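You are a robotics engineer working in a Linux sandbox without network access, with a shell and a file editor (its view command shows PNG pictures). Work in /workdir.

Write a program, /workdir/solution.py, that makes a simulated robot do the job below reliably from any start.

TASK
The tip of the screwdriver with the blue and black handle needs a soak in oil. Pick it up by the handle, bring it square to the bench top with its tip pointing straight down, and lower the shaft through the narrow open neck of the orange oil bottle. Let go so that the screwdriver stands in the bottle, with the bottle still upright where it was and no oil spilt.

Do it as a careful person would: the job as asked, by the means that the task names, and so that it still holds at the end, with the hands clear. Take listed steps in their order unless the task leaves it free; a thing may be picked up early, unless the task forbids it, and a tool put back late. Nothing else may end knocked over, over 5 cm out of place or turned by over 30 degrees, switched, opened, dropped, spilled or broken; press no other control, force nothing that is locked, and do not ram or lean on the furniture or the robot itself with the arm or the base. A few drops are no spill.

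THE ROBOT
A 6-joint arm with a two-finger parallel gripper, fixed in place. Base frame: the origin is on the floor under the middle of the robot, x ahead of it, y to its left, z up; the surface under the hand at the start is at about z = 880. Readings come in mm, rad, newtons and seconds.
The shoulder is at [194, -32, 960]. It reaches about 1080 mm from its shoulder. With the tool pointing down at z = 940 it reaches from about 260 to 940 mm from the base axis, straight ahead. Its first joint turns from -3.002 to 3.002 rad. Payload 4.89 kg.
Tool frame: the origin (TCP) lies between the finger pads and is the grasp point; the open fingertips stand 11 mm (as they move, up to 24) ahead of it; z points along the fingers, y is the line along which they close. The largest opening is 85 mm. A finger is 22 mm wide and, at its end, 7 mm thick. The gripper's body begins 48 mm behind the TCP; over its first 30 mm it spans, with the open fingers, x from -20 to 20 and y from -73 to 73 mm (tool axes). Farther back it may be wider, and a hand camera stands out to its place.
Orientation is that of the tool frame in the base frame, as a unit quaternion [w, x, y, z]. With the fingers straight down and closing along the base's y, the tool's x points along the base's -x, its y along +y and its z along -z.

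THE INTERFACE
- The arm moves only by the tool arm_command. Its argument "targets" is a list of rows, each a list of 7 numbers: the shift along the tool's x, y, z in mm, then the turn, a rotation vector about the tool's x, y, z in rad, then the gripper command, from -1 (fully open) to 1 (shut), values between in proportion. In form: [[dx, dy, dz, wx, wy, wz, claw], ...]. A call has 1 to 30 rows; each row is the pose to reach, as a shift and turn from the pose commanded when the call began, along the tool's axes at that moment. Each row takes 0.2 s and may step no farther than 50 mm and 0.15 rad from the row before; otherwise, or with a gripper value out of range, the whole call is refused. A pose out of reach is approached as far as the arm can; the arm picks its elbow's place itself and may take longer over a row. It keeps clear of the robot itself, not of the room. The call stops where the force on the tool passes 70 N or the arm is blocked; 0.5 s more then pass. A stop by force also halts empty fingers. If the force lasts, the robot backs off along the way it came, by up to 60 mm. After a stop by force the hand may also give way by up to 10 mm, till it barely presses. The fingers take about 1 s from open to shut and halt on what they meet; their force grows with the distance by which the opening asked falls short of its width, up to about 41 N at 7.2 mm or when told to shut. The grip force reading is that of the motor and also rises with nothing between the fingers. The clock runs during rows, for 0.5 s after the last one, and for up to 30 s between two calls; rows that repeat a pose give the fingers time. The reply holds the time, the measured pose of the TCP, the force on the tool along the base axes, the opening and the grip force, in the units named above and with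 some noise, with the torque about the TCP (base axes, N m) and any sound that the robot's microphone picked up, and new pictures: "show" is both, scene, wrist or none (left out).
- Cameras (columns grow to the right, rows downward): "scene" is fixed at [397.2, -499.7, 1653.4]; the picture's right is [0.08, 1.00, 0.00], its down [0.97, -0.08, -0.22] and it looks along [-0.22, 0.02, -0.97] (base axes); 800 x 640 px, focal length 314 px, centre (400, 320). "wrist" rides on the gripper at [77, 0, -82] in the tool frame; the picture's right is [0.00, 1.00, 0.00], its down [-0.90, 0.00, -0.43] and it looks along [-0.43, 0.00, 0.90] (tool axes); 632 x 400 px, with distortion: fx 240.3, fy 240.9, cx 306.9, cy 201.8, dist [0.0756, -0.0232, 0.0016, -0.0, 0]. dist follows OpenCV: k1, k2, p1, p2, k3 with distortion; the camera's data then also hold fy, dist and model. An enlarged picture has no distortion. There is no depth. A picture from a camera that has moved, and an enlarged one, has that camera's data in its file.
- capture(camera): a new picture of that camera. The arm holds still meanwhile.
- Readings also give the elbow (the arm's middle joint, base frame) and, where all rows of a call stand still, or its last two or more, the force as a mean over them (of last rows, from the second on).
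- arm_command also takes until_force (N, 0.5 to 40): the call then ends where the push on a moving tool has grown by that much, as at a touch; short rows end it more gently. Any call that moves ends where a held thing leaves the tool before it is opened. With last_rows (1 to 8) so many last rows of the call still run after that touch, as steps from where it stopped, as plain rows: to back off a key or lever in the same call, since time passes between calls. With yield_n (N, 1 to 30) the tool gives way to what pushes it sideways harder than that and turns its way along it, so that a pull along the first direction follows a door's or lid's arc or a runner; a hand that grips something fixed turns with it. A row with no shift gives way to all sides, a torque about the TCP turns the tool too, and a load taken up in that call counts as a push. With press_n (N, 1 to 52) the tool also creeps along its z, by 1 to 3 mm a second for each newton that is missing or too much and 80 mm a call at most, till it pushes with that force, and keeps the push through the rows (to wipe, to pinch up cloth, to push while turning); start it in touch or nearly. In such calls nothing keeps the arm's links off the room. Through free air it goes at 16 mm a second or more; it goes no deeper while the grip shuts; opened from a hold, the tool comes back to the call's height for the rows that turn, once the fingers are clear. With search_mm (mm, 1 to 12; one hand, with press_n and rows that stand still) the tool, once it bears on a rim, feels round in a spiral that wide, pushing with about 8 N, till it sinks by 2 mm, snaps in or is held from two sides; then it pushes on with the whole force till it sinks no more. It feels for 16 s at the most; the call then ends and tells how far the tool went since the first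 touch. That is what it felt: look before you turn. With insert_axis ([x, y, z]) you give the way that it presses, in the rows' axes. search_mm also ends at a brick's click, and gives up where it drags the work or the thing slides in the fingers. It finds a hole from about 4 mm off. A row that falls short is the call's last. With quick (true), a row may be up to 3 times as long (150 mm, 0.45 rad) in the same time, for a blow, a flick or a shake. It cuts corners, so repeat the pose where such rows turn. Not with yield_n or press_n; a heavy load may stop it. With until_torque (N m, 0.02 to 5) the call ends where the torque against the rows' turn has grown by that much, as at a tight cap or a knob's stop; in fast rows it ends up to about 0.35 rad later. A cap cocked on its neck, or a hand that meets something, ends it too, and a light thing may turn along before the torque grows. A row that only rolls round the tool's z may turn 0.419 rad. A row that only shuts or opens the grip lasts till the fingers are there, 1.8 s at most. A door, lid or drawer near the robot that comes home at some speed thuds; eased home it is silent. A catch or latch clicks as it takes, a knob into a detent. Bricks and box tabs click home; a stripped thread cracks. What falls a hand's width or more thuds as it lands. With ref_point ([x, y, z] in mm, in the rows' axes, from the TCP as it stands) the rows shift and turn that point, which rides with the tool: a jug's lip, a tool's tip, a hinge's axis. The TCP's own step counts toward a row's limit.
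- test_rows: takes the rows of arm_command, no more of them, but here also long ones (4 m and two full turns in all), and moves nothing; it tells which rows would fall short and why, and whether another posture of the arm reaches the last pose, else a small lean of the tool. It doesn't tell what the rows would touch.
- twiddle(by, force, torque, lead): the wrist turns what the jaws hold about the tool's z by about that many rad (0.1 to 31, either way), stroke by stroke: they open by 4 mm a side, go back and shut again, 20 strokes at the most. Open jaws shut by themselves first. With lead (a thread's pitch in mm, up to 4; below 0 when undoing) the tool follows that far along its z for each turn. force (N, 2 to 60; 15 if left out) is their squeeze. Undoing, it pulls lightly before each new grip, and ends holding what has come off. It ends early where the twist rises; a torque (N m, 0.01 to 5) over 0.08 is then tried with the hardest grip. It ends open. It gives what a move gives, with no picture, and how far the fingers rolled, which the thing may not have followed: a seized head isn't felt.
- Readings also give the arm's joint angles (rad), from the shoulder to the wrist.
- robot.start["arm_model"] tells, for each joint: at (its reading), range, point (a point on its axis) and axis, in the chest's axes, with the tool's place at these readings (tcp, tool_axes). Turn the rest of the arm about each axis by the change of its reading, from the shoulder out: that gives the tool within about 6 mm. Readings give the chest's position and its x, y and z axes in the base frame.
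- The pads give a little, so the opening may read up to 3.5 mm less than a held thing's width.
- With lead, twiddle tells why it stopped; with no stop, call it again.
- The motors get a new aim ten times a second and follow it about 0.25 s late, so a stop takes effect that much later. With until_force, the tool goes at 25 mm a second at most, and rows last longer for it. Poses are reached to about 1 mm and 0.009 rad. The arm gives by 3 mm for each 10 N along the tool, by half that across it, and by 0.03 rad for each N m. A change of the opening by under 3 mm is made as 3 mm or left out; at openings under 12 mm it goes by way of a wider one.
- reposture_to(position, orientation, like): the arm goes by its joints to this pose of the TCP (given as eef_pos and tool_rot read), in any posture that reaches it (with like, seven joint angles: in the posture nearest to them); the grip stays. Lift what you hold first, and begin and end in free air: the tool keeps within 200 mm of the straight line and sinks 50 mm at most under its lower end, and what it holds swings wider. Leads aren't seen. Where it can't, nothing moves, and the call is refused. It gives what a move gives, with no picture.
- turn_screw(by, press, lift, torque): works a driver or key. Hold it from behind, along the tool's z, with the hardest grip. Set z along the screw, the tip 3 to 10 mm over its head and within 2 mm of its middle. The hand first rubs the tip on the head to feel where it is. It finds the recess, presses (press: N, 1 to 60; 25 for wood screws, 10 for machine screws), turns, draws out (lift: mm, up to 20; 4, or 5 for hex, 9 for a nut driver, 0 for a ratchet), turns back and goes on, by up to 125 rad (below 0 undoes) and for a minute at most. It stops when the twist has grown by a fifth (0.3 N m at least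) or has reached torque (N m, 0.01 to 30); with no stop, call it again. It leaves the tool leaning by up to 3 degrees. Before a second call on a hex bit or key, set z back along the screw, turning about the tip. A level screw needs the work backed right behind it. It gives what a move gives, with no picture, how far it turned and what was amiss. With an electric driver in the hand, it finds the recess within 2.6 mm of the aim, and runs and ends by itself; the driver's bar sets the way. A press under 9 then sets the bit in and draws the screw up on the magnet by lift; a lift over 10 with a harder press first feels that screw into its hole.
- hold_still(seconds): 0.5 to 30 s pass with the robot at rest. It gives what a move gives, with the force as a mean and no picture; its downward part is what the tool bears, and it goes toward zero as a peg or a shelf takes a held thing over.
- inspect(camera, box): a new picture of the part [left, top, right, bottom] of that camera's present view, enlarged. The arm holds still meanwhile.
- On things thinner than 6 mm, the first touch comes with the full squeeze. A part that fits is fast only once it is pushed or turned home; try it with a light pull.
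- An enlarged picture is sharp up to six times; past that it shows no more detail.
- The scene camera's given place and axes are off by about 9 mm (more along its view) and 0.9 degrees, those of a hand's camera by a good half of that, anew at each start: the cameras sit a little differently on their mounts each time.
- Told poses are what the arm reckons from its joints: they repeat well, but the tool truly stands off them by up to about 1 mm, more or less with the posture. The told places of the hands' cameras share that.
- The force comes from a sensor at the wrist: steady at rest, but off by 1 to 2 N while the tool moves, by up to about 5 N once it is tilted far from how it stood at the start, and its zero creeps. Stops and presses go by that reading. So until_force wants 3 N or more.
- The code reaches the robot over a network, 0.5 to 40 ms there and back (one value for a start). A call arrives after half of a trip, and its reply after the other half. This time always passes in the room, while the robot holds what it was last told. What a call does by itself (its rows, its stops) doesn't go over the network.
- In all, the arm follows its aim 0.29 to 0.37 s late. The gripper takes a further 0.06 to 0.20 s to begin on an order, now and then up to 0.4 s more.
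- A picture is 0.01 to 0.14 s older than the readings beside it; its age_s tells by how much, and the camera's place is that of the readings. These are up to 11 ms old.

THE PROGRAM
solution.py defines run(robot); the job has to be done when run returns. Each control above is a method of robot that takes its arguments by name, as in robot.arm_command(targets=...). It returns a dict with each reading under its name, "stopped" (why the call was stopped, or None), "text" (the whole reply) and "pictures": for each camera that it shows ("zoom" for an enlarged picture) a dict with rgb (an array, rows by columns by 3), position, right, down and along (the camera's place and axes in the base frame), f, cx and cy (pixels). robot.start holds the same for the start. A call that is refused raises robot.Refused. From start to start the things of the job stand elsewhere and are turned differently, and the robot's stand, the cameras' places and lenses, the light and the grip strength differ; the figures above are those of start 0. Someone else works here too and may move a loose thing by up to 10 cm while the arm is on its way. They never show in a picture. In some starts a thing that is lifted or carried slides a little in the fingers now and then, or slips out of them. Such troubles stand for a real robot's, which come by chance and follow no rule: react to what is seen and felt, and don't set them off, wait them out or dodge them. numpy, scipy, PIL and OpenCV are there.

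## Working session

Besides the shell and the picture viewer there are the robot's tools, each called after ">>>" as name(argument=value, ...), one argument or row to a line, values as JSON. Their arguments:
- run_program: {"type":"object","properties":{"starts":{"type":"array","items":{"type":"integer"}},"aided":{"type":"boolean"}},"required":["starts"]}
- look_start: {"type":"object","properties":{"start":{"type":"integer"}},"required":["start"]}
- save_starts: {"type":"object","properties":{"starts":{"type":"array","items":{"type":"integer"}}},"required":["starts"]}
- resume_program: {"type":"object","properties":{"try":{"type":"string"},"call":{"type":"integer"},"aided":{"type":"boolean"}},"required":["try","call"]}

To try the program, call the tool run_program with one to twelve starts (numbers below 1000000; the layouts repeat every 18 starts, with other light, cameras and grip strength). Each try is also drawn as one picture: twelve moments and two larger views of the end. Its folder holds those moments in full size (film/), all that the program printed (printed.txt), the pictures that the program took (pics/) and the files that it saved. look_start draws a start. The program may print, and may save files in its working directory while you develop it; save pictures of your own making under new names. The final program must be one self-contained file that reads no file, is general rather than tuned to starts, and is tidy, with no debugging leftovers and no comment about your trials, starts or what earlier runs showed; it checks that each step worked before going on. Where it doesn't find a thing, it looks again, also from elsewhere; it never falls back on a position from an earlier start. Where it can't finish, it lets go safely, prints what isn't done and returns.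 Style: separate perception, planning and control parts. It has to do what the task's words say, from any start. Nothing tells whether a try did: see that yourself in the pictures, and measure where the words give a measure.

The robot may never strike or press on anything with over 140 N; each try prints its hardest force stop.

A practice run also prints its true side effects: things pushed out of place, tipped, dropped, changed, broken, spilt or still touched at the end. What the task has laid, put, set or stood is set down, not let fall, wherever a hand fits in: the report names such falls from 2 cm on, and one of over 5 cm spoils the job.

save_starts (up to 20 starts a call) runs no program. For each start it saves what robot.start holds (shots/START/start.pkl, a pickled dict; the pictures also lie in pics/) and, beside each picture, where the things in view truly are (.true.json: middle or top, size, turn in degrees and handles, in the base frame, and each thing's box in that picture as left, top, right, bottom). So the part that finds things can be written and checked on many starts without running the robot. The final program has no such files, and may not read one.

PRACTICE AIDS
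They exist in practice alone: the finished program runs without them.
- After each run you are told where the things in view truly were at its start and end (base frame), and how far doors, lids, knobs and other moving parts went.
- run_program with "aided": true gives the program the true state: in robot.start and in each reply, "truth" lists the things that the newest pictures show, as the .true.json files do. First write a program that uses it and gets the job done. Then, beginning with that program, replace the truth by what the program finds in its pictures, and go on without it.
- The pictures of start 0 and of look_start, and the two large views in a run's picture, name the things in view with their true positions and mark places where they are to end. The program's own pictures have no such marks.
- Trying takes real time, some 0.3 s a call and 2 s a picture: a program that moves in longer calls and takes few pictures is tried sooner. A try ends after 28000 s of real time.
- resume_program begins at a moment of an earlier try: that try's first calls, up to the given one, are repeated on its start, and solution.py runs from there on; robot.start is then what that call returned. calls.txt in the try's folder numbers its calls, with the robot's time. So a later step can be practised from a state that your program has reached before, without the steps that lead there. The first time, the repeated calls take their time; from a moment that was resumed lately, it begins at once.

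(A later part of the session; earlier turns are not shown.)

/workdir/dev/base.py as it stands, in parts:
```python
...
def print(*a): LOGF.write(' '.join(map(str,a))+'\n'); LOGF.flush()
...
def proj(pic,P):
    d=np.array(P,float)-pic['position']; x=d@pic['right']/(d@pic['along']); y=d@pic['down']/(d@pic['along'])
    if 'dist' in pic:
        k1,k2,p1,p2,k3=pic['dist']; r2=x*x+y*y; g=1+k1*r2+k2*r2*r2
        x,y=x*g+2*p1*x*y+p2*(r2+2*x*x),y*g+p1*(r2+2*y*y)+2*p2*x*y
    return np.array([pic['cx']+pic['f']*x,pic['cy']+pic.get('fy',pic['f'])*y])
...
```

```bash
cd /workdir; for s in 5 6 2; do echo == $s; grep -E "^   |left" runs/007_start$s/notes.txt | cut -c1-130; done
```

```text
== 5
   closed 12.5 [  57. -542.  895.] 0 in tool [ 2.8 -0.4 11. ] [-0.966 -0.007  0.257] 33.7
   lift 13.8 [  57. -542.  924.] 0 in tool [ 2.7 -0.2 11. ] [-0.965 -0.003  0.262] 33.7
   shake 17.6 [  57. -542.  924.] 0 in tool [ 3.1 -0.  11.1] [-0.97  -0.003  0.243] 33.7
   shake 21.0 [  50. -533.  895.] 22 in tool [10.2  4.4 46.3] [-0.961 -0.089  0.261] 0.0
   down 24.1 [  50. -533.  895.] 22 in tool [23.5 11.9 87.9] [-0.963 -0.08   0.259] 62.2
   closed 32.0 [  51. -534.  895.] 22 in tool [ 3.  -0.6 10.9] [-0.967  0.008  0.254] 33.7
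   lift 33.2 [  50. -533.  925.] 23 in tool [ 2.5  0.1 10.9] [-0.969  0.003  0.246] 33.7
   shake 37.1 [  50. -534.  925.] 23 in tool [ 2.9 -0.7 10.6] [-0.964  0.017  0.264] 33.7
   shake 40.9 [  50. -533.  924.] 22 in tool [ 2.6 -0.2 11.4] [-0.969  0.001  0.245] 33.7
   shake 44.8 [  50. -533.  924.] 22 in tool [ 2.6 -0.3 11.5] [-0.969  0.001  0.245] 33.7
   down 49.1 [  50. -534.  895.] 22 in tool [23.6 -1.7 88.2] [-0.968  0.006  0.252] 61.4
   closed 57.2 [  50. -534.  895.] 21 in tool [ 3.3 -0.3 11. ] [-0.966  0.014  0.258] 33.7
go 58.6 [50.1, -534.4, 935.8] stopped in row 3: the held thing left the tool; the commanded pose is now the measured one [-0.3, 0.
   lift 58.6 [  47. -535.  895.] 23 in tool [13.3  1.2 38.7] [-0.964 -0.065  0.258] 0.0
   lost 59.7 [  47. -535.  895.] 22 in tool [26.3  1.1 88. ] [-0.965 -0.065  0.253] 61.0
== 6
   closed 12.6 [ 445. -203.  895.] 0 in tool [ 2.9 -0.1 11.1] [-0.966 -0.001  0.26 ] 33.1
   lift 13.8 [ 445. -205.  924.] 0 in tool [ 2.3  0.3 11.6] [-0.971 -0.008  0.241] 33.1
   shake 17.7 [ 445. -205.  924.] 0 in tool [ 2.2  0.5 11.2] [-0.97  -0.008  0.243] 33.1
   shake 19.6 [ 450. -204.  895.] 22 in tool [ 14.2 -14.4  54.4] [-0.964 -0.057  0.26 ] 0.0
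   down 22.6 [ 450. -204.  895.] 22 in tool [27.8  2.9 87.3] [-0.964 -0.058  0.259] 62.4
   closed 30.3 [ 450. -204.  895.] 21 in tool [ 2.6 -0.5 10.8] [-0.967  0.022  0.254] 33.5
   lift 31.6 [ 449. -204.  925.] 21 in tool [ 2.2 -0.1 10.4] [-0.967  0.007  0.255] 33.5
   shake 35.4 [ 449. -204.  925.] 22 in tool [ 2.4 -0.2 10.5] [-0.966  0.006  0.26 ] 33.5
   shake 39.3 [ 449. -204.  925.] 22 in tool [ 2.6  0.2 10.7] [-0.97  -0.003  0.243] 33.5
   shake 43.2 [ 449. -204.  925.] 22 in tool [ 2.5 -0.3 10.5] [-0.966  0.006  0.26 ] 33.5
   down 47.7 [ 450. -203.  895.] 22 in tool [24.1 -0.3 88.7] [-0.966  0.022  0.259] 62.4
   closed 55.4 [ 450. -203.  895.] 22 in tool [ 2.8 -0.3 10.4] [-0.965  0.005  0.261] 33.5
   lift 56.9 [ 450. -203.  926.] 22 in tool [ 2.7  0.1 10.3] [-0.966 -0.003  0.258] 33.5
   shake 60.0 [ 456. -210.  895.] 0 in tool [11.1 -6.9 55.8] [-0.967  0.023  0.255] 0.0
   down 62.8 [ 456. -210.  895.] 0 in tool [25.1  8.2 88.6] [-0.967  0.022  0.254] 61.6
== 2
   closed 15.3 [ 410. -266.  895.] 0 in tool [ 2.5 -0.5 10.5] [-0.966 -0.012  0.258] 33.6
   lift 16.9 [ 411. -265.  925.] 0 in tool [ 3.  -0.6 10.9] [-0.97   0.002  0.241] 33.6
   shake 20.9 [ 410. -265.  925.] 0 in tool [ 2.5 -0.2 10.7] [-0.966 -0.012  0.258] 33.6
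   shake 24.8 [ 411. -265.  925.] 6 in tool [ 2.8 -0.7 10.7] [-0.966  0.002  0.258] 32.4
   shake 28.7 [ 411. -265.  925.] 10 in tool [ 2.8 -0.8 10.2] [-0.966 -0.01   0.258] 31.6
   down 33.4 [ 408. -268.  895.] 0 in tool [23.5  3.5 87.9] [-0.967 -0.012  0.256] 61.6
   closed 41.7 [ 409. -268.  895.] 1 in tool [ 3.1 -0.3 10.7] [-0.966  0.011  0.256] 33.2
   lift 43.0 [ 407. -267.  924.] 0 in tool [ 2.5 -0.6 11.2] [-0.969  0.026  0.247] 33.2
   shake 46.9 [ 407. -268.  925.] 5 in tool [ 2.5 -0.1 10.4] [-0.964  0.001  0.266] 32.8
   shake 50.8 [ 407. -268.  925.] 12 in tool [ 2.7 -0.4 10.3] [-0.964  0.001  0.264] 32.0
   shake 54.8 [ 407. -268.  925.] 12 in tool [ 2.6 -0.2 10.4] [-0.964  0.001  0.266] 32.0
   down 59.2 [ 406. -270.  895.] 0 in tool [23.1  3.3 87.7] [-0.968 -0.002  0.252] 61.6
   closed 67.3 [ 407. -269.  895.] 2 in tool [ 2.4 -0.3 10.6] [-0.967  0.024  0.253] 33.2
   lift 68.8 [ 406. -269.  925.] 2 in tool [ 2.4 -1.  10.1] [-0.966  0.024  0.259] 33.2
   shake 72.7 [ 405. -269.  924.] 12 in tool [ 2.3 -0.7 11.7] [-0.961  0.011  0.276] 32.0
   shake 76.6 [ 405. -269.  924.] 12 in tool [ 2.5 -0.5 11.8] [-0.96   0.009  0.279] 32.0
   shake 80.6 [ 406. -269.  924.] 12 in tool [ 2.9 -1.  12.1] [-0.96   0.009  0.279] 32.0
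   down 85.2 [ 408. -268.  895.] 22 in tool [22.9 -1.8 88.4] [-0.966 -0.012  0.257] 62.0
```

>>> run_program(
  starts=[23,24,0,4,7,20],
  aided=true,
)

```text
start 23: the program ran to its end; ended at 82 s after 58 calls; force stops 0; side effects: none; picture: runs/008_start23/film.png
truly, at the start (base frame, mm): cross screwdriver middle [101.0, -507.0, 895.0], turned 39.0 degrees; oil bottle middle [591.0, -329.0, 927.0], turned -98.0 degrees; 6 mm hex key middle [554.0, -150.0, 883.0], turned 125.0 degrees; 5 mm hex key middle [601.0, -111.0, 883.0], turned 125.0 degrees; 4 mm hex key middle [649.0, -73.0, 882.0], turned 125.0 degrees; nozzle cap middle [651.0, -268.0, 899.0], turned -45.0 degrees
truly, at the end (base frame, mm): cross screwdriver middle [99.0, -503.0, 895.0], turned 39.0 degrees; oil bottle middle [591.0, -329.0, 927.0], turned -98.0 degrees; safety goggles middle [224.0, -691.0, 917.0], turned -135.0 degrees

start 24: the program ran to its end; ended at 69 s after 52 calls; force stops 0; side effects: none; picture: runs/008_start24/film.png
truly, at the start (base frame, mm): cross screwdriver middle [398.0, -235.0, 895.0], turned -146.0 degrees; oil bottle middle [718.0, -118.0, 927.0], turned -36.0 degrees; nozzle cap middle [615.0, -233.0, 899.0], turned -45.0 degrees; oil can middle [769.0, -330.0, 973.0], turned -105.0 degrees; 6 mm hex key middle [682.0, 49.0, 883.0], turned 125.0 degrees; bench grinder plug middle [890.0, -366.0, 1080.0], turned -135.0 degrees; spares bin middle [557.0, -486.0, 942.0], turned -135.0 degrees
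truly, at the end (base frame, mm): cross screwdriver middle [403.0, -245.0, 895.0], turned -156.0 degrees; oil bottle middle [718.0, -118.0, 927.0], turned -36.0 degrees; nozzle cap middle [615.0, -233.0, 899.0], turned -45.0 degrees; spares bin middle [557.0, -486.0, 942.0], turned -135.0 degrees; oil can middle [769.0, -330.0, 973.0], turned -105.0 degrees; tape measure middle [443.0, -655.0, 913.0], turned -125.0 degrees

start 0: the program ran to its end; ended at 85 s after 59 calls; force stops 0; side effects: none; picture: runs/008_start0/film.png
truly, at the start (base frame, mm): cross screwdriver middle [328.0, -517.0, 895.0], turned 119.0 degrees; oil bottle middle [507.0, -299.0, 927.0], turned 129.0 degrees; safety goggles middle [224.0, -691.0, 917.0], turned -135.0 degrees
truly, at the end (base frame, mm): cross screwdriver middle [325.0, -516.0, 895.0], turned 121.0 degrees; oil bottle middle [507.0, -299.0, 927.0], turned 129.0 degrees; tape measure middle [479.0, -690.0, 913.0], turned -125.0 degrees; safety goggles middle [224.0, -691.0, 917.0], turned -135.0 degrees; spares bin middle [592.0, -521.0, 942.0], turned -135.0 degrees; 17 mm spanner middle [248.0, -884.0, 884.0], turned -45.0 degrees; insulating tape middle [106.0, -813.0, 889.0], turned -45.0 degrees; nozzle cap middle [651.0, -268.0, 899.0], turned -45.0 degrees

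start 4: the program ran to its end; ended at 81 s after 58 calls; force stops 0; side effects: none; picture: runs/008_start4/film.png
truly, at the start (base frame, mm): cross screwdriver middle [447.0, -352.0, 895.0], turned -176.0 degrees; oil bottle middle [483.0, -97.0, 927.0], turned -62.0 degrees
truly, at the end (base frame, mm): cross screwdriver middle [448.0, -352.0, 895.0], turned -177.0 degrees; oil bottle middle [483.0, -97.0, 927.0], turned -62.0 degrees; nozzle cap middle [615.0, -304.0, 899.0], turned -45.0 degrees; spares bin middle [557.0, -556.0, 942.0], turned -135.0 degrees; oil can middle [769.0, -400.0, 973.0], turned -105.0 degrees; 6 mm hex key middle [654.0, -50.0, 883.0], turned 125.0 degrees; tape measure middle [443.0, -726.0, 913.0], turned -125.0 degrees; bench grinder plug middle [890.0, -437.0, 1080.0], turned -135.0 degrees; 5 mm hex key middle [701.0, -11.0, 883.0], turned 125.0 degrees; bench grinder cord middle [909.0, -358.0, 919.0]

start 7: the program ran to its end; ended at 80 s after 57 calls; force stops 0; side effects: none; picture: runs/008_start7/film.png
truly, at the start (base frame, mm): cross screwdriver middle [371.0, -433.0, 895.0], turned -1.0 degrees; oil bottle middle [330.0, -245.0, 927.0], turned 121.0 degrees; safety goggles middle [224.0, -691.0, 917.0], turned -135.0 degrees
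truly, at the end (base frame, mm): cross screwdriver middle [371.0, -438.0, 895.0], turned -1.0 degrees; oil bottle middle [330.0, -245.0, 927.0], turned 121.0 degrees; safety goggles middle [224.0, -691.0, 917.0], turned -135.0 degrees; spares bin middle [592.0, -521.0, 942.0], turned -135.0 degrees; tape measure middle [479.0, -690.0, 913.0], turned -125.0 degrees; nozzle cap middle [651.0, -268.0, 899.0], turned -45.0 degrees

start 20: the program ran to its end; ended at 83 s after 58 calls; force stops 0; side effects: none; picture: runs/008_start20/film.png
truly, at the start (base frame, mm): cross screwdriver middle [373.0, -224.0, 895.0], turned 132.0 degrees; oil bottle middle [588.0, 69.0, 927.0], turned -72.0 degrees
truly, at the end (base frame, mm): cross screwdriver middle [372.0, -226.0, 895.0], turned 131.0 degrees; oil bottle middle [588.0, 69.0, 927.0], turned -72.0 degrees; nozzle cap middle [651.0, -268.0, 899.0], turned -45.0 degrees; spares bin middle [592.0, -521.0, 942.0], turned -135.0 degrees; oil can middle [804.0, -365.0, 973.0], turned -105.0 degrees
```

```bash
cd /workdir; for s in 23 24 0 4 7 20; do echo == $s $(grep -m1 "grip 3" runs/008_start$s/notes.txt | cut -c1-16); grep -E "^   (closed|lift|shake)" runs/008_start$s/notes.txt | awk '{printf "%s:%s ", substr($1,1,1), $NF}'; echo; done
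```

```text
== 23 grip 33.2 29.6 [
c:33.2 l:33.2 s:33.2 s:33.2 s:33.2 c:33.2 l:33.2 s:31.8 s:31.8 s:31.8 c:33.2 l:33.2 s:33.2 s:32.9 s:32.9 
== 24 grip 33.2 28.1 [
c:33.2 l:33.2 s:0.0 c:33.2 l:33.2 s:33.2 s:33.2 s:33.2 c:33.2 l:33.2 s:33.2 s:31.3 s:0.0 
== 0 grip 33.3 40.8 [
c:33.3 l:33.3 s:33.3 s:33.3 s:33.3 c:33.3 l:33.3 s:33.3 s:33.3 s:33.3 c:33.3 l:33.3 s:33.3 s:33.3 s:33.3 
== 4 grip 33.3 30.5 [
c:33.3 l:33.3 s:33.3 s:33.3 s:33.3 c:33.5 l:33.5 s:33.5 s:33.5 s:32.8 c:33.3 l:33.3 s:33.3 s:33.3 s:33.3 
== 7 grip 33.2 27.0 [
c:33.2 l:33.2 s:33.2 s:32.0 s:32.0 c:33.6 l:33.6 s:33.6 s:33.6 s:33.6 c:33.6 l:33.6 s:33.6 s:32.8 s:32.8 
== 20 grip 33.6 30.4 [
c:33.6 l:33.6 s:33.6 s:33.1 s:33.1 c:33.1 l:33.1 s:33.1 s:32.4 s:32.4 c:33.6 l:33.6 s:33.1 s:33.1 s:33.1 
```

>>> save_starts(
  starts=[18,19,20,21,22,23,24,25,26,27,28,29,30,31,32,33,34,35],
)

```text
shots/18: start.pkl, pics/000_scene.true.json, pics/000_wrist.true.json
shots/19: start.pkl, pics/000_scene.true.json, pics/000_wrist.true.json
shots/20: start.pkl, pics/000_scene.true.json, pics/000_wrist.true.json
shots/21: start.pkl, pics/000_scene.true.json, pics/000_wrist.true.json
shots/22: start.pkl, pics/000_scene.true.json, pics/000_wrist.true.json
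shots/23: start.pkl, pics/000_scene.true.json, pics/000_wrist.true.json
shots/24: start.pkl, pics/000_scene.true.json, pics/000_wrist.true.json
shots/25: start.pkl, pics/000_scene.true.json, pics/000_wrist.true.json
shots/26: start.pkl, pics/000_scene.true.json, pics/000_wrist.true.json
shots/27: start.pkl, pics/000_scene.true.json, pics/000_wrist.true.json
shots/28: start.pkl, pics/000_scene.true.json, pics/000_wrist.true.json
shots/29: start.pkl, pics/000_scene.true.json, pics/000_wrist.true.json
shots/30: start.pkl, pics/000_scene.true.json, pics/000_wrist.true.json
shots/31: start.pkl, pics/000_scene.true.json, pics/000_wrist.true.json
shots/32: start.pkl, pics/000_scene.true.json, pics/000_wrist.true.json
shots/33: start.pkl, pics/000_scene.true.json, pics/000_wrist.true.json
shots/34: start.pkl, pics/000_scene.true.json, pics/000_wrist.true.json
shots/35: start.pkl, pics/000_scene.true.json, pics/000_wrist.true.json
```

```bash
cd /workdir; cat > dev/col.py <<'E'
import pickle,json,numpy as np,cv2,sys,glob
sys.path.insert(0,'dev')
import matplotlib; matplotlib.use('Agg')
E
python3 dev/col.py 2>&1 | tail -1
cat > dev/col.py <<'E'
import pickle,json,numpy as np,cv2,sys,glob,builtins
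exec(open('dev/base.py').read().split("def proj")[1].join(['def proj','']).split('def toolR')[0])
def feats(rgb):
    f=np.log(cv2.GaussianBlur(rgb.astype('f4'),(0,0),.7)+6); return np.dstack([f[...,0]-f[...,1],f[...,1]-f[...,2],f.mean(2)])
def at(F,pic,P):
    u=proj(pic,P).round().astype(int)
    return F[u[1],u[0]] if 0<=u[0]<F.shape[1] and 0<=u[1]<F.shape[0] else np.full(3,np.nan)
np.set_printoptions(precision=2,suppress=True,linewidth=200)
for s in range(8):
    L=[e for e in pickle.load(open(f'runs/006_start{s}/log.pkl','rb')) if e['tag']=='survey1'][0]; pic=L['pic']; F=feats(pic['rgb'])
    t=json.load(open(f'shots/{s}/pics/000_scene.true.json'))['things']; b=np.array(t[1]['centre']); c=np.array(t[0]['centre']); y=np.radians(t[0]['yaw']); d=np.array([np.cos(y),np.sin(y),0])
    W=np.array([at(F,pic,[(u+v)*.7071,(u-v)*.7071,880]) for u in range(-400,500,20) for v in range(400,560,20)]); W=W[~np.isnan(W[:,0])]
    print(s,'wood',np.median(W,0),np.percentile(W[:,:2],[15,85],axis=0).T.ravel(),'bottle',at(F,pic,b),'collar',at(F,pic,c-10*d+[0,0,8]),'black',at(F,pic,c-55*d+[0,0,8]))
out=[]
for s in (1,3,5,7):
    pic=[e for e in pickle.load(open(f'runs/006_start{s}/log.pkl','rb')) if e['tag']=='survey1'][0]['pic']; F=feats(pic['rgb'])
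    cm=lambda x,lo,hi:cv2.applyColorMap(np.clip((x-lo)/(hi-lo)*255,0,255).astype('u1'),cv2.COLORMAP_TURBO)
    out.append(np.hstack([pic['rgb'][:,:,::-1],cm(F[...,0],-.3,.7),cm(F[...,1],-.5,1.3)]))
cv2.imwrite('m0.jpg',cv2.resize(np.vstack(out),None,fx=.8,fy=.8,interpolation=cv2.INTER_AREA))
E
python3 dev/col.py
```

```text
ModuleNotFoundError: No module named 'matplotlib'
0 wood [0.25 0.35 4.79] [0.22 0.27 0.32 0.38] bottle [0.5  1.21 4.16] collar [-0.21 -0.27  4.08] black [0.06 0.2  3.61]
1 wood [0.21 0.25 4.7 ] [0.15 0.23 0.2  0.27] bottle [0.34 0.86 3.9 ] collar [-0.17 -0.36  4.37] black [0.08 0.08 3.88]
2 wood [0.26 0.33 4.87] [0.21 0.29 0.27 0.35] bottle [0.54 1.14 4.52] collar [-0.14 -0.33  4.48] black [0.12 0.14 4.06]
3 wood [0.21 0.28 4.8 ] [0.16 0.23 0.23 0.3 ] bottle [0.38 0.69 4.76] collar [-0.15 -0.36  4.51] black [0.08 0.1  4.1 ]
4 wood [0.23 0.26 4.75] [0.19 0.26 0.22 0.29] bottle [0.39 0.56 4.28] collar [-0.18 -0.37  4.19] black [0.06 0.14 3.75]
5 wood [0.22 0.29 4.79] [0.18 0.24 0.25 0.32] bottle [0.5  1.1  4.54] collar [-0.19 -0.34  4.39] black [0.08 0.13 3.72]
6 wood [0.16 0.23 4.87] [0.09 0.19 0.19 0.24] bottle [0.4  0.77 4.79] collar [-0.21 -0.41  4.38] black [0.05 0.07 3.97]
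7 wood [0.27 0.3  4.61] [0.23 0.29 0.25 0.33] bottle [0.21 0.1  3.57] collar [-0.16 -0.35  4.14] black [0.15 0.13 3.74]
```

View /workdir/m0.jpg

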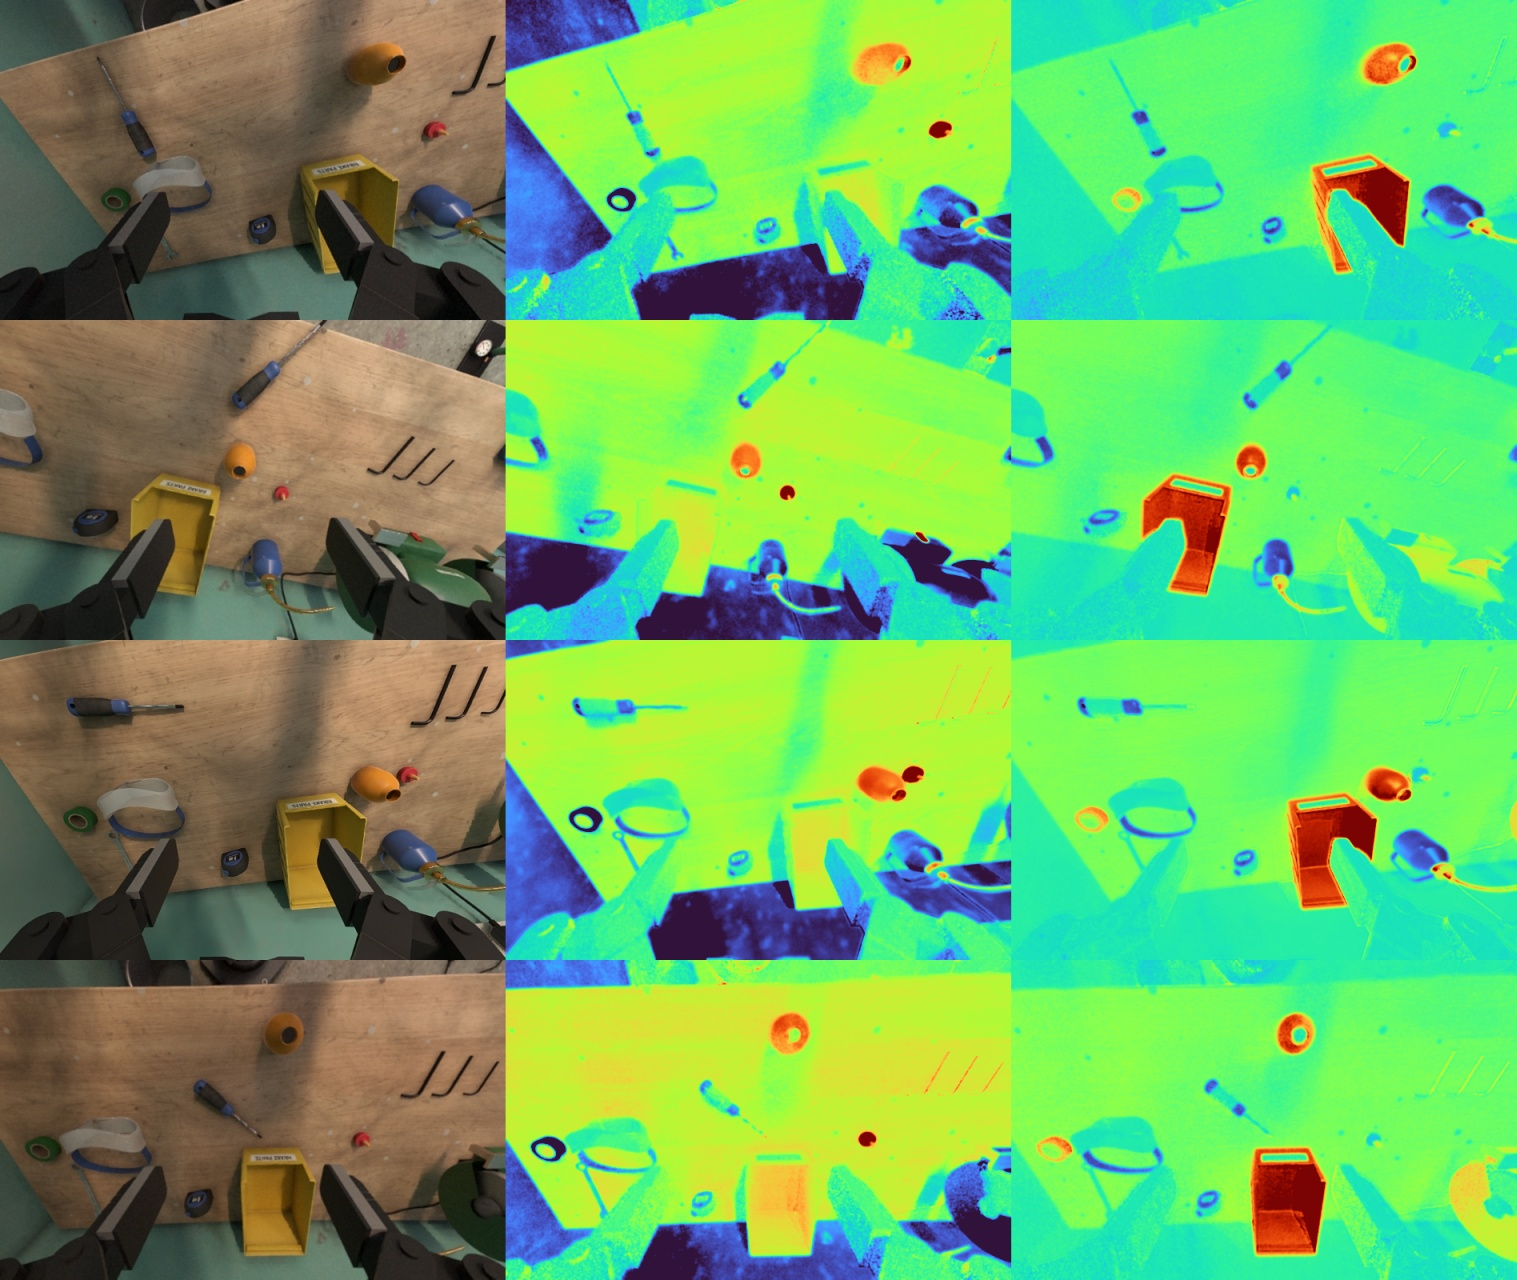

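```bash
cd /workdir; python3 - <<'E'
import pickle,cv2,numpy as np
rows=[]
for s in (1,3,4,7):
    L={e['tag']:e for e in pickle.load(open(f'runs/006_start{s}/log.pkl','rb'))}
    rows.append(np.hstack([cv2.resize(L[t]['pic']['rgb'][:,:,::-1],(506,317)) for t in ('lift2_z','hover_z2','hover_z')]))
    print([ (L[t]['pic']['f'],L[t]['pic']['cx'],L[t]['pic']['cy']) for t in ('lift2_z','hover_z')])
cv2.imwrite('m0.jpg',np.vstack(rows),[1,90])
E
```

```text
[(394.3, 311.2, 84.4), (979.9, 307.7, -384.6)]
[(394.3, 311.2, 84.4), (979.9, 307.7, -384.6)]
[(394.3, 311.2, 84.4), (979.9, 307.7, -384.6)]
[(394.3, 311.2, 84.4), (979.9, 307.7, -384.6)]
```

View /workdir/m0.jpg

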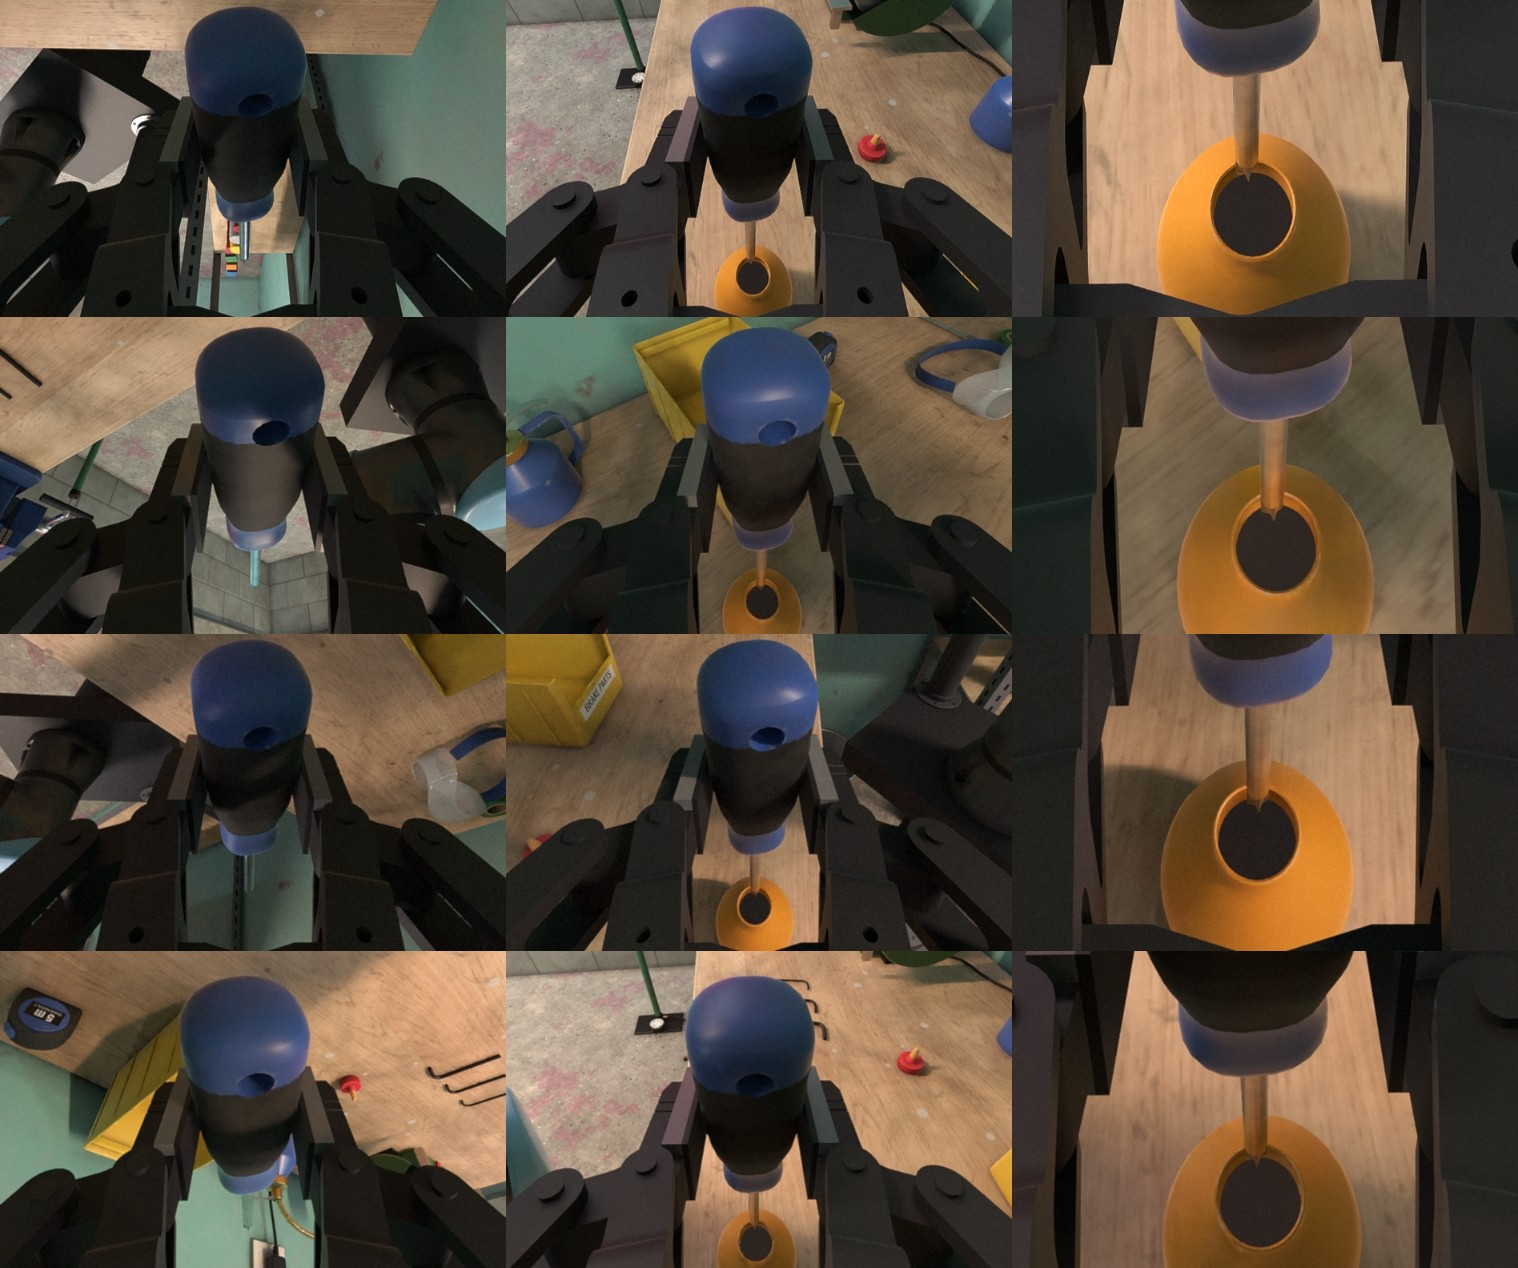

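```bash
mkdir -p /workdir/src; cd /workdir; cat > src/a_common.py <<'E'
"""Stand the blue and black screwdriver, tip down, in the orange oil bottle.

The hand takes the handle from above with its camera on the butt side, so that one
picture later shows both the shaft and the bottle's mouth. Lengths are in mm, angles
in rad, and places in the base frame unless a name says otherwise.
"""
from dataclasses import dataclass

import cv2
import numpy as np
from scipy import ndimage
from scipy.spatial.transform import Rotation

# ======================================================================================
# Shapes and geometry
# ======================================================================================

UP = np.array([0.0, 0.0, 1.0])
BENCH_Z = 880.0

# Outlines as (place along the axis, radius): the screwdriver from its butt, the bottle
# from its foot.
DRIVER_PROFILE = [(0, 0), (0.3, 5), (1.5, 9.3), (4, 12.7), (8, 15.1), (14, 16), (45, 16),
                  (55, 15.8), (63, 15.1), (72, 13.7), (80.5, 12.3), (86, 11.9), (91, 12.2),
                  (97, 12.7), (101, 12.1), (104, 9.9), (105.2, 6.5), (105.5, 3), (106, 2.9),
                  (199, 2.9), (204, 0.5)]
DRIVER_LENGTH = 204.0
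BLACK_GRIP = (14.6, 80.5)        # the handle is blue before and after this stretch
HANDLE_LENGTH = 105.5
BALANCE_POINT = 70.0
REST_PITCH = np.radians(3.4)     # lying on the bench, the tip hangs a little
REST_BUTT_HEIGHT = 18.0

BOTTLE_PROFILE = [(0, 0), (0.1, 26), (1.5, 29.5), (5, 31.7), (10, 32), (52, 32), (60, 31),
                  (68, 27.8), (75, 22), (80, 15.5), (82, 13.4), (93.8, 13.2), (94, 12)]
BOTTLE_HEIGHT = 94.0
BOTTLE_RADIUS = 32.0
MOUTH_RADIUS = 12.0
NECK_BOTTOM = 82.0
BOTTLE_FLOOR = 4.0


def unit(v):
    return v / np.linalg.norm(v, axis=-1, keepdims=True)


def turn(rotation_vector):
    return Rotation.from_rotvec(rotation_vector).as_matrix()


def turn_vector(matrix):
    return Rotation.from_matrix(matrix).as_rotvec()


def heading(yaw):
    """Level unit vector(s) at the given angle(s) from the base's x."""
    return np.stack([np.cos(yaw), np.sin(yaw), np.zeros_like(yaw)], axis=-1)


def yaw_of(v):
    return np.arctan2(v[..., 1], v[..., 0])


def wrap(angle):
    return (angle + np.pi) % (2 * np.pi) - np.pi


def level_distance(a, b):
    return np.linalg.norm((np.asarray(a) - b)[..., :2], axis=-1)


@dataclass
class Pose:
    """Place and axes (as columns) of the tool; both may be stacks of poses."""
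    place: np.ndarray
    axes: np.ndarray

    def to_base(self, points):
        return self.place[..., None, :] + points @ np.swapaxes(self.axes, -1, -2)

    def shifted(self, shift):
        return Pose(self.place + shift, self.axes)

    def __getitem__(self, index):
        return Pose(self.place[index], self.axes[index])


@dataclass
class Rod:
    """A round thing: the screwdriver from butt to tip, or the bottle from foot to mouth."""
    origin: np.ndarray
    axis: np.ndarray

    def at(self, along):
        return self.origin + np.multiply.outer(along, self.axis)

    def in_tool(self, tool):
        return Rod(tool.axes.T @ (self.origin - tool.place), tool.axes.T @ self.axis)

    def in_base(self, tool):
        return Rod(tool.place + tool.axes @ self.origin, tool.axes @ self.axis)


def lying_driver(point, along, yaw, bench_z):
    """The screwdriver at rest on the bench, with its point `along` over `point`."""
    axis = heading(yaw) * np.cos(REST_PITCH) - UP * np.sin(REST_PITCH)
    butt = point - along * axis
    return Rod(np.array([butt[0], butt[1], bench_z + REST_BUTT_HEIGHT]), axis)


E
cat > src/b_vision.py <<'E'
# ======================================================================================
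# Perception: cameras and outline fitting
# ======================================================================================

BLUE, DARK, ORANGE, SHINY = range(4)     # what tells the inside of an edge from its outside


class View:
    """One picture with its camera, as maps of log colour ratios and log brightness."""

    def __init__(self, picture, camera_shift=0.0):
        self.place = np.asarray(picture["position"], float) + camera_shift
        self.axes = unit(np.array([picture[k] for k in ("right", "down", "along")], float))
        self.focal = np.array([picture["f"], picture.get("fy", picture["f"])])
        self.centre = np.array([picture["cx"], picture["cy"]]) - 0.5
        self.distortion = np.asarray(picture.get("dist", np.zeros(5)), float)
        self.size = np.array(picture["rgb"].shape[1::-1])
        logs = np.log(cv2.GaussianBlur(picture["rgb"].astype(np.float32), (0, 0), 0.7) + 6)
        self.red = logs[..., 0] - logs[..., 1]
        self.yellow = logs[..., 1] - logs[..., 2]
        self.light = logs.mean(axis=2)
        self.warm = self.red + self.yellow

    def depth(self, points):
        return (points - self.place) @ self.axes[2]

    def project(self, points):
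        local = (points - self.place) @ self.axes.T
        flat = local[..., :2] / np.maximum(local[..., 2:], 1.0)
        k1, k2, p1, p2 = self.distortion[:4]
        x, y = flat[..., 0], flat[..., 1]
        r2 = np.minimum(x * x + y * y, 3.0)
        gain = 1 + k1 * r2 + k2 * r2 * r2
        bent = np.stack([x * gain + 2 * p1 * x * y + p2 * (r2 + 2 * x * x),
                         y * gain + p1 * (r2 + 2 * y * y) + 2 * p2 * x * y], axis=-1)
        return bent * self.focal + self.centre

    def shows(self, points, border=0):
        pixels = self.project(points)
        within = (pixels >= border) & (pixels <= self.size - 1 - border)
        return within.all(axis=-1) & (self.depth(points) > 10)

    def point_at_height(self, pixel, z):
        """Where the pixel's ray comes down to the height z, or None if it doesn't."""
        flat = (np.asarray(pixel, float) - self.centre) / self.focal
        flat = cv2.undistortPoints(flat.reshape(1, 1, 2), np.eye(3), self.distortion).ravel()
        ray = np.append(flat, 1.0) @ self.axes
        if ray[2] > -0.05:
            return None
        return self.place + ray * (z - self.place[2]) / ray[2]

    def read(self, image, pixels):
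        return ndimage.map_coordinates(image, [pixels[..., 1], pixels[..., 0]],
                                       output=np.float32, order=1, mode="nearest")

    def box_around(self, points, margin):
        """A box for `inspect` round the points, of this picture's proportions."""
        pixels = self.project(points)
        low, high = pixels.min(axis=0) - margin, pixels.max(axis=0) + margin
        extent = self.size * np.clip(((high - low) / self.size).max(), 1 / 6, 1.0)
        corner = np.clip((low + high - extent) / 2, 0, self.size - extent)
        return [int(v) for v in (*corner, *(corner + extent))]

    def edge_image(self, kind):
        """An image that is higher on the inner side of an edge of that kind."""
        if kind == BLUE:
            return np.clip(-self.warm, -0.45, 0.5)
        if kind == ORANGE:
            return np.clip(self.yellow, 0.1, 1.0)
        return -self.light


@dataclass
class Edges:
    """Points on a thing's outline, with outward normals across the line of sight."""
    points: np.ndarray
    normals: np.ndarray
    kinds: np.ndarray
    spreads: np.ndarray      # how far the real shape may stray from the model

    def __getitem__(self, index):
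        return Edges(*(part[index] for part in vars(self).values()))

    def __add__(self, other):
        return Edges(*map(np.concatenate, zip(vars(self).values(), vars(other).values())))


def make_edges(points, normals, kind, spread):
    count = len(points)
    return Edges(points, normals, np.broadcast_to(kind, count), np.broadcast_to(spread, count))


class Lathe:
    """The outline that a shape of revolution shows to a camera."""

    def __init__(self, profile):
        corners = np.array(profile, float)
        self.along, self.radius = corners.T
        length = np.r_[0, np.cumsum(np.linalg.norm(np.diff(corners, axis=0), axis=1))]
        steps = np.arange(0, length[-1], 0.25)
        curve = np.stack([np.interp(steps, length, c) for c in corners.T], axis=1)
        self.curve = ndimage.gaussian_filter1d(curve, 3, axis=0, mode="nearest")
        tangent = unit(np.gradient(self.curve, axis=0))
        self.normal = np.stack([-tangent[:, 1], tangent[:, 0]], axis=1)

    def radius_at(self, along):
        return np.interp(along, self.along, self.radius, left=0, right=0)

    @staticmethod
    def spokes(rod, eye, angles):
        """Unit vectors across the axis; angle 0 faces the eye."""
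        side = unit(np.cross(rod.axis, eye - rod.origin))
        return np.outer(np.cos(angles), np.cross(side, rod.axis)) + np.outer(np.sin(angles), side)

    def hides(self, rod, eye, points):
        """Whether the shape stands between the eye and each point."""
        probes = points[:, None] + unit(eye - points)[:, None] * np.arange(2, 122, 3.0)[:, None]
        along = (probes - rod.origin) @ rod.axis
        off_axis = np.linalg.norm(probes - rod.at(along), axis=-1)
        return (off_axis < self.radius_at(along) - 0.3).any(axis=1)

    def silhouette(self, rod, eye):
        """Visible points where the line of sight grazes: points, normals, places along."""
        eye_along = (eye - rod.origin) @ rod.axis
        eye_off = np.linalg.norm(eye - rod.at(eye_along)) + 1e-6
        along, radius = self.curve.T
        facing = (self.normal[:, 1] * radius + self.normal[:, 0] * (along - eye_along)) / eye_off
        cosine = facing / np.maximum(self.normal[:, 1], 1e-6)
        # Walk the grazing line in even steps, whether it runs along the axis or round it.
        angle = np.arccos(np.clip(cosine, -1, 1))
        step = np.hypot(np.diff(angle) * radius[1:], 0.25 * (np.abs(cosine[1:]) < 1))
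        walked = np.r_[0, np.cumsum(step + 1e-9)]
        marks = np.arange(0.5, walked[-1], 1.5)
        angle, along, radius, n_along, n_out = (
            np.tile(np.interp(marks, walked, v), 2) for v in (angle, along, radius, *self.normal.T))
        spokes = self.spokes(rod, eye, angle * np.repeat([1, -1], len(marks)))
        points = rod.at(along) + radius[:, None] * spokes
        normals = n_along[:, None] * rod.axis + n_out[:, None] * spokes
        seen = ~self.hides(rod, eye, points)
        return points[seen], normals[seen], along[seen]

    def ring(self, rod, eye, along, radius, outward):
        """A circle round the axis; `outward` is (along the axis, away from it)."""
        spokes = self.spokes(rod, eye, np.arange(0, 2 * np.pi, 1.5 / radius))
        points = rod.at(along) + radius * spokes
        normals = unit(np.cross(np.cross(rod.axis, spokes), points - eye))
        sense = np.sum(normals * (outward[0] * rod.axis + outward[1] * spokes), axis=1)
        return points, normals * np.sign(sense)[:, None], spokes


DRIVER = Lathe(DRIVER_PROFILE)
BOTTLE = Lathe(BOTTLE_PROFILE)


def driver_edges(rod, eye):
    points, normals, along = DRIVER.silhouette(rod, eye)
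    kinds = np.select([along < BLACK_GRIP[0], along < BLACK_GRIP[1], along < HANDLE_LENGTH],
                      [BLUE, DARK, BLUE], SHINY)
    edges = make_edges(points, normals, kinds, np.where(along < BLACK_GRIP[1], 0.9, 0.4))
    for place, sense in zip(BLACK_GRIP, (1, -1)):
        radius = DRIVER.radius_at(place)
        points, normals, spokes = DRIVER.ring(rod, eye, place, radius, (sense, 0))
        seen = (np.sum(spokes * unit(eye - points), axis=1) > 0.2) & ~DRIVER.hides(rod, eye, points)
        edges += make_edges(points[seen], normals[seen], BLUE, 1.2)
    return edges


def bottle_edges(rod, eye):
    """The body's silhouette, and the dark opening that both ends of the neck leave free."""
    points, normals, along = BOTTLE.silhouette(rod, eye)
    clear = ~BOTTLE.hides(rod, 2 * points.mean(axis=0) - eye, points + 1.5 * normals)
    edges = make_edges(points, normals, ORANGE, 0.6)[clear | (along < NECK_BOTTOM - 8)]
    for place, other in ((BOTTLE_HEIGHT, NECK_BOTTOM), (NECK_BOTTOM, BOTTLE_HEIGHT)):
        points, normals, _ = BOTTLE.ring(rod, eye, place, MOUTH_RADIUS, (0, 1))
        rays = points - eye
        crossing = points + rays * ((other - place) / (rays @ rod.axis))[:, None]
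        free = np.linalg.norm(crossing - rod.at(other), axis=1) < MOUTH_RADIUS
        edges += make_edges(points[free], -normals[free], ORANGE, 0.4)
    return edges


def find_edges(view, edges, reach):
    """Search `reach` mm to both sides of each outline point for the picture's own edge.

    Returns the offsets in mm along the normals, and how distinct each edge is (0 to 1).
    """
    pixels = view.project(edges.points)
    across = unit(edges.normals @ view.axes[:2].T)
    per_mm = np.sum((view.project(edges.points + 0.1 * edges.normals) - pixels) * across, axis=1) * 10
    offsets = np.linspace(-reach, reach, 25)
    gap = np.maximum(1.0, per_mm * reach / 12)[:, None, None] * across[:, None]
    line = pixels[:, None] + (offsets * per_mm[:, None])[..., None] * across[:, None]
    sideways = (0.5 * per_mm[:, None] * across[:, ::-1] * [1, -1])[:, None]
    drop = np.zeros(line.shape[:2])
    for kind in np.unique(edges.kinds):
        rows, image = edges.kinds == kind, view.edge_image(kind)
        for side in (-1, 0, 1):
            spots = (line + side * sideways)[rows]
            drop[rows] += view.read(image, spots - gap[rows]) - view.read(image, spots + gap[rows])
        if kind == SHINY:
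            drop[rows] = np.abs(drop[rows])
    drop /= 3
    best = np.argmax((drop * (1 - 0.4 * (offsets / reach) ** 2))[:, 1:-1], axis=1) + 1
    before, peak, after = (drop[np.arange(len(best)), best + k] for k in (-1, 0, 1))
    refine = np.clip((after - before) / (2 * np.maximum(2 * peak - before - after, 1e-6)), -1, 1)
    return offsets[best] + refine * reach / 12, np.clip((peak - 0.04) / 0.12, 0, 1)


def fit_outline(view, outline, rod, pivot, freedom, reaches, frame=np.eye(3)):
    """Move `rod` until its outline lies on the picture's edges.

    `freedom` holds the likely shifts along and turns about the axes of `frame`, the turns
    being about the rod's point `pivot`. Returns the rod and the share of its outline that
    the picture bears out.
    """
    motion, start, support = np.zeros(6), rod, 0.0
    centre = start.at(pivot)
    for reach in reaches:
        edges = outline(rod, view.place)
        edges = edges[view.shows(edges.points, border=2)]
        if len(edges.points) < 15:
            return rod, 0.0
        offsets, distinct = find_edges(view, edges, reach)
        spreads = np.hypot(edges.spreads, 0.4 * view.depth(edges.points) / view.focal[0])
        levers = np.cross(edges.points - rod.at(pivot), edges.normals)
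        slopes = np.hstack([edges.normals @ frame, levers @ frame])
        stiffness = np.diag(8.0 / np.square(freedom))    # neighbouring points share their errors
        step = np.zeros(6)
        for scale in (reach / 2, reach / 4, reach / 6, 0):
            misses = offsets - slopes @ step
            weights = distinct / (spreads ** 2 + scale ** 2)
            weights /= (1 + misses ** 2 / (4 * spreads ** 2 + scale ** 2)) ** 2
            step = np.linalg.solve((slopes.T * weights) @ slopes + stiffness,
                                   (slopes.T * weights) @ offsets - stiffness @ motion)
        motion += step
        axis = turn(frame @ motion[3:]) @ start.axis
        rod = Rod(centre + frame @ motion[:3] - pivot * axis, axis)
        matt = edges.kinds != SHINY
        support = np.mean((distinct * (np.abs(misses) < 2 * spreads))[matt]) if matt.any() else 0.0
    return rod, support


E
cat > dev/util.py <<'E'
import pickle,json,sys,glob,time
_src=''.join(open(f).read() for f in sorted(glob.glob('/workdir/src/[a-z]_*.py')))
exec(compile(_src,'solution','exec'),globals())
np.set_printoptions(precision=2,suppress=True,linewidth=200)
def draw(pic,view,edges,scale=1,reach=None):
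    im=cv2.resize(pic['rgb'][:,:,::-1],None,fx=scale,fy=scale,interpolation=cv2.INTER_CUBIC).copy()
    for e in edges:
        for p,k in zip(view.project(e.points),e.kinds):
            cv2.circle(im,tuple(int(np.clip(v,-1e6,1e6)) for v in ((p+.5)*scale-.5)*16),12,[(255,255,0),(0,255,255),(255,0,0),(0,0,255)][k],-1,cv2.LINE_AA,4)
    return im
def truth_of(s):
    t=json.load(open(f'/workdir/shots/{s%18}/pics/000_scene.true.json'))['things']
    c=np.array(t[0]['centre']); b=np.array(t[1]['centre'])
    return lying_driver(c,102,np.radians(t[0]['yaw']),880),Rod(np.r_[b[:2],880],UP)
def grid(ims,cols,w=632,h=400):
    ims=[cv2.resize(i,(w,h),interpolation=cv2.INTER_AREA) for i in ims]
    while len(ims)%cols: ims.append(ims[0]*0)
    cv2.imwrite('/workdir/m0.jpg',np.vstack([np.hstack(ims[i:i+cols]) for i in range(0,len(ims),cols)]),[1,90])
E
cat > dev/t1.py <<'E'
exec(open('dev/util.py').read())
ims=[]
d0,b0=truth_of(0)
for run,tags in (('002',['sd_top_z','b_top_z','b_side_z','b_side']),('005',['lie0z','lie1z','lie2z']),('006',['survey0','survey1','survey2','pre','pre_z','near','down'])):
    L={e['tag']:e for e in pickle.load(open(f'runs/{run}_start0/log.pkl','rb'))}
    for t in tags:
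        e=L[t]; v=View(e['pic'])
        for name,fn,rod,piv,fr in (('sd',driver_edges,d0,70,[20,20,20,.03,.03,.1]),('b',bottle_edges,b0,60,[20,20,20,.002,.002,.002])):
            if t.startswith('survey') or (name=='b')==t.startswith('b_'):
                t0=time.time(); r,sup=fit_outline(v,fn,rod,piv,fr,[12,10,8,5,3,2,2])
                print(t,name,'camera shift in tool',e['R'].T@(rod.at(piv)-r.at(piv)),'axis',np.degrees([yaw_of(r.axis),np.arcsin(r.axis[2])]),round(sup,2),round(time.time()-t0,2))
                if t in('sd_top_z','b_top_z','b_side_z','lie2z','pre_z','near'): ims.append(draw(e['pic'],v,[fn(r,v.place)]))
grid(ims,2)
E
python3 dev/t1.py
```

```text
sd_top_z sd camera shift in tool [-1.76 -0.63  5.29] axis [118.63  -2.45] 0.96 0.04
b_top_z b camera shift in tool [-3.48 -3.56 10.07] axis [107.97  89.97] 0.91 0.03
b_side_z b camera shift in tool [-3.76 -3.27 11.  ] axis [40.35 89.99] 0.71 0.03
b_side b camera shift in tool [-0.18 -3.36  0.14] axis [-37.79  89.99] 0.83 0.03
lie0z sd camera shift in tool [-2.29 -7.69  4.73] axis [117.02  -3.26] 0.83 0.04
lie1z sd camera shift in tool [-2.38 -7.35  5.79] axis [118.91  -2.69] 0.92 0.04
lie2z sd camera shift in tool [-2.89 -7.38  5.27] axis [119.38  -2.73] 0.89 0.04
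survey0 sd camera shift in tool [1.19 3.53 3.91] axis [117.7   -1.96] 1.0 0.04
survey0 b camera shift in tool [ 0.28 -3.73 -7.53] axis [154.25  89.98] 0.92 0.03
survey1 sd camera shift in tool [ 2.27  1.92 -1.62] axis [118.42  -2.46] 0.99 0.04
survey1 b camera shift in tool [ -0.99 -13.39 -13.04] axis [71.87 90.  ] 0.95 0.03
survey2 sd camera shift in tool [ 1.58 -2.34 -6.93] axis [119.    -3.26] 0.99 0.04
survey2 b camera shift in tool [-5.1  -6.44  0.12] axis [-49.01  89.99] 0.87 0.03
pre sd camera shift in tool [-3.68 -4.19  4.49] axis [118.6   -5.82] 0.98 0.04
pre_z sd camera shift in tool [-2.85 -4.22  4.31] axis [118.99  -5.36] 0.98 0.03
near sd camera shift in tool [-4.27 -4.9   8.16] axis [118.31  -4.65] 0.96 0.04
down sd camera shift in tool [-4.95 -5.08  9.56] axis [118.38  -4.19] 0.93 0.04
```

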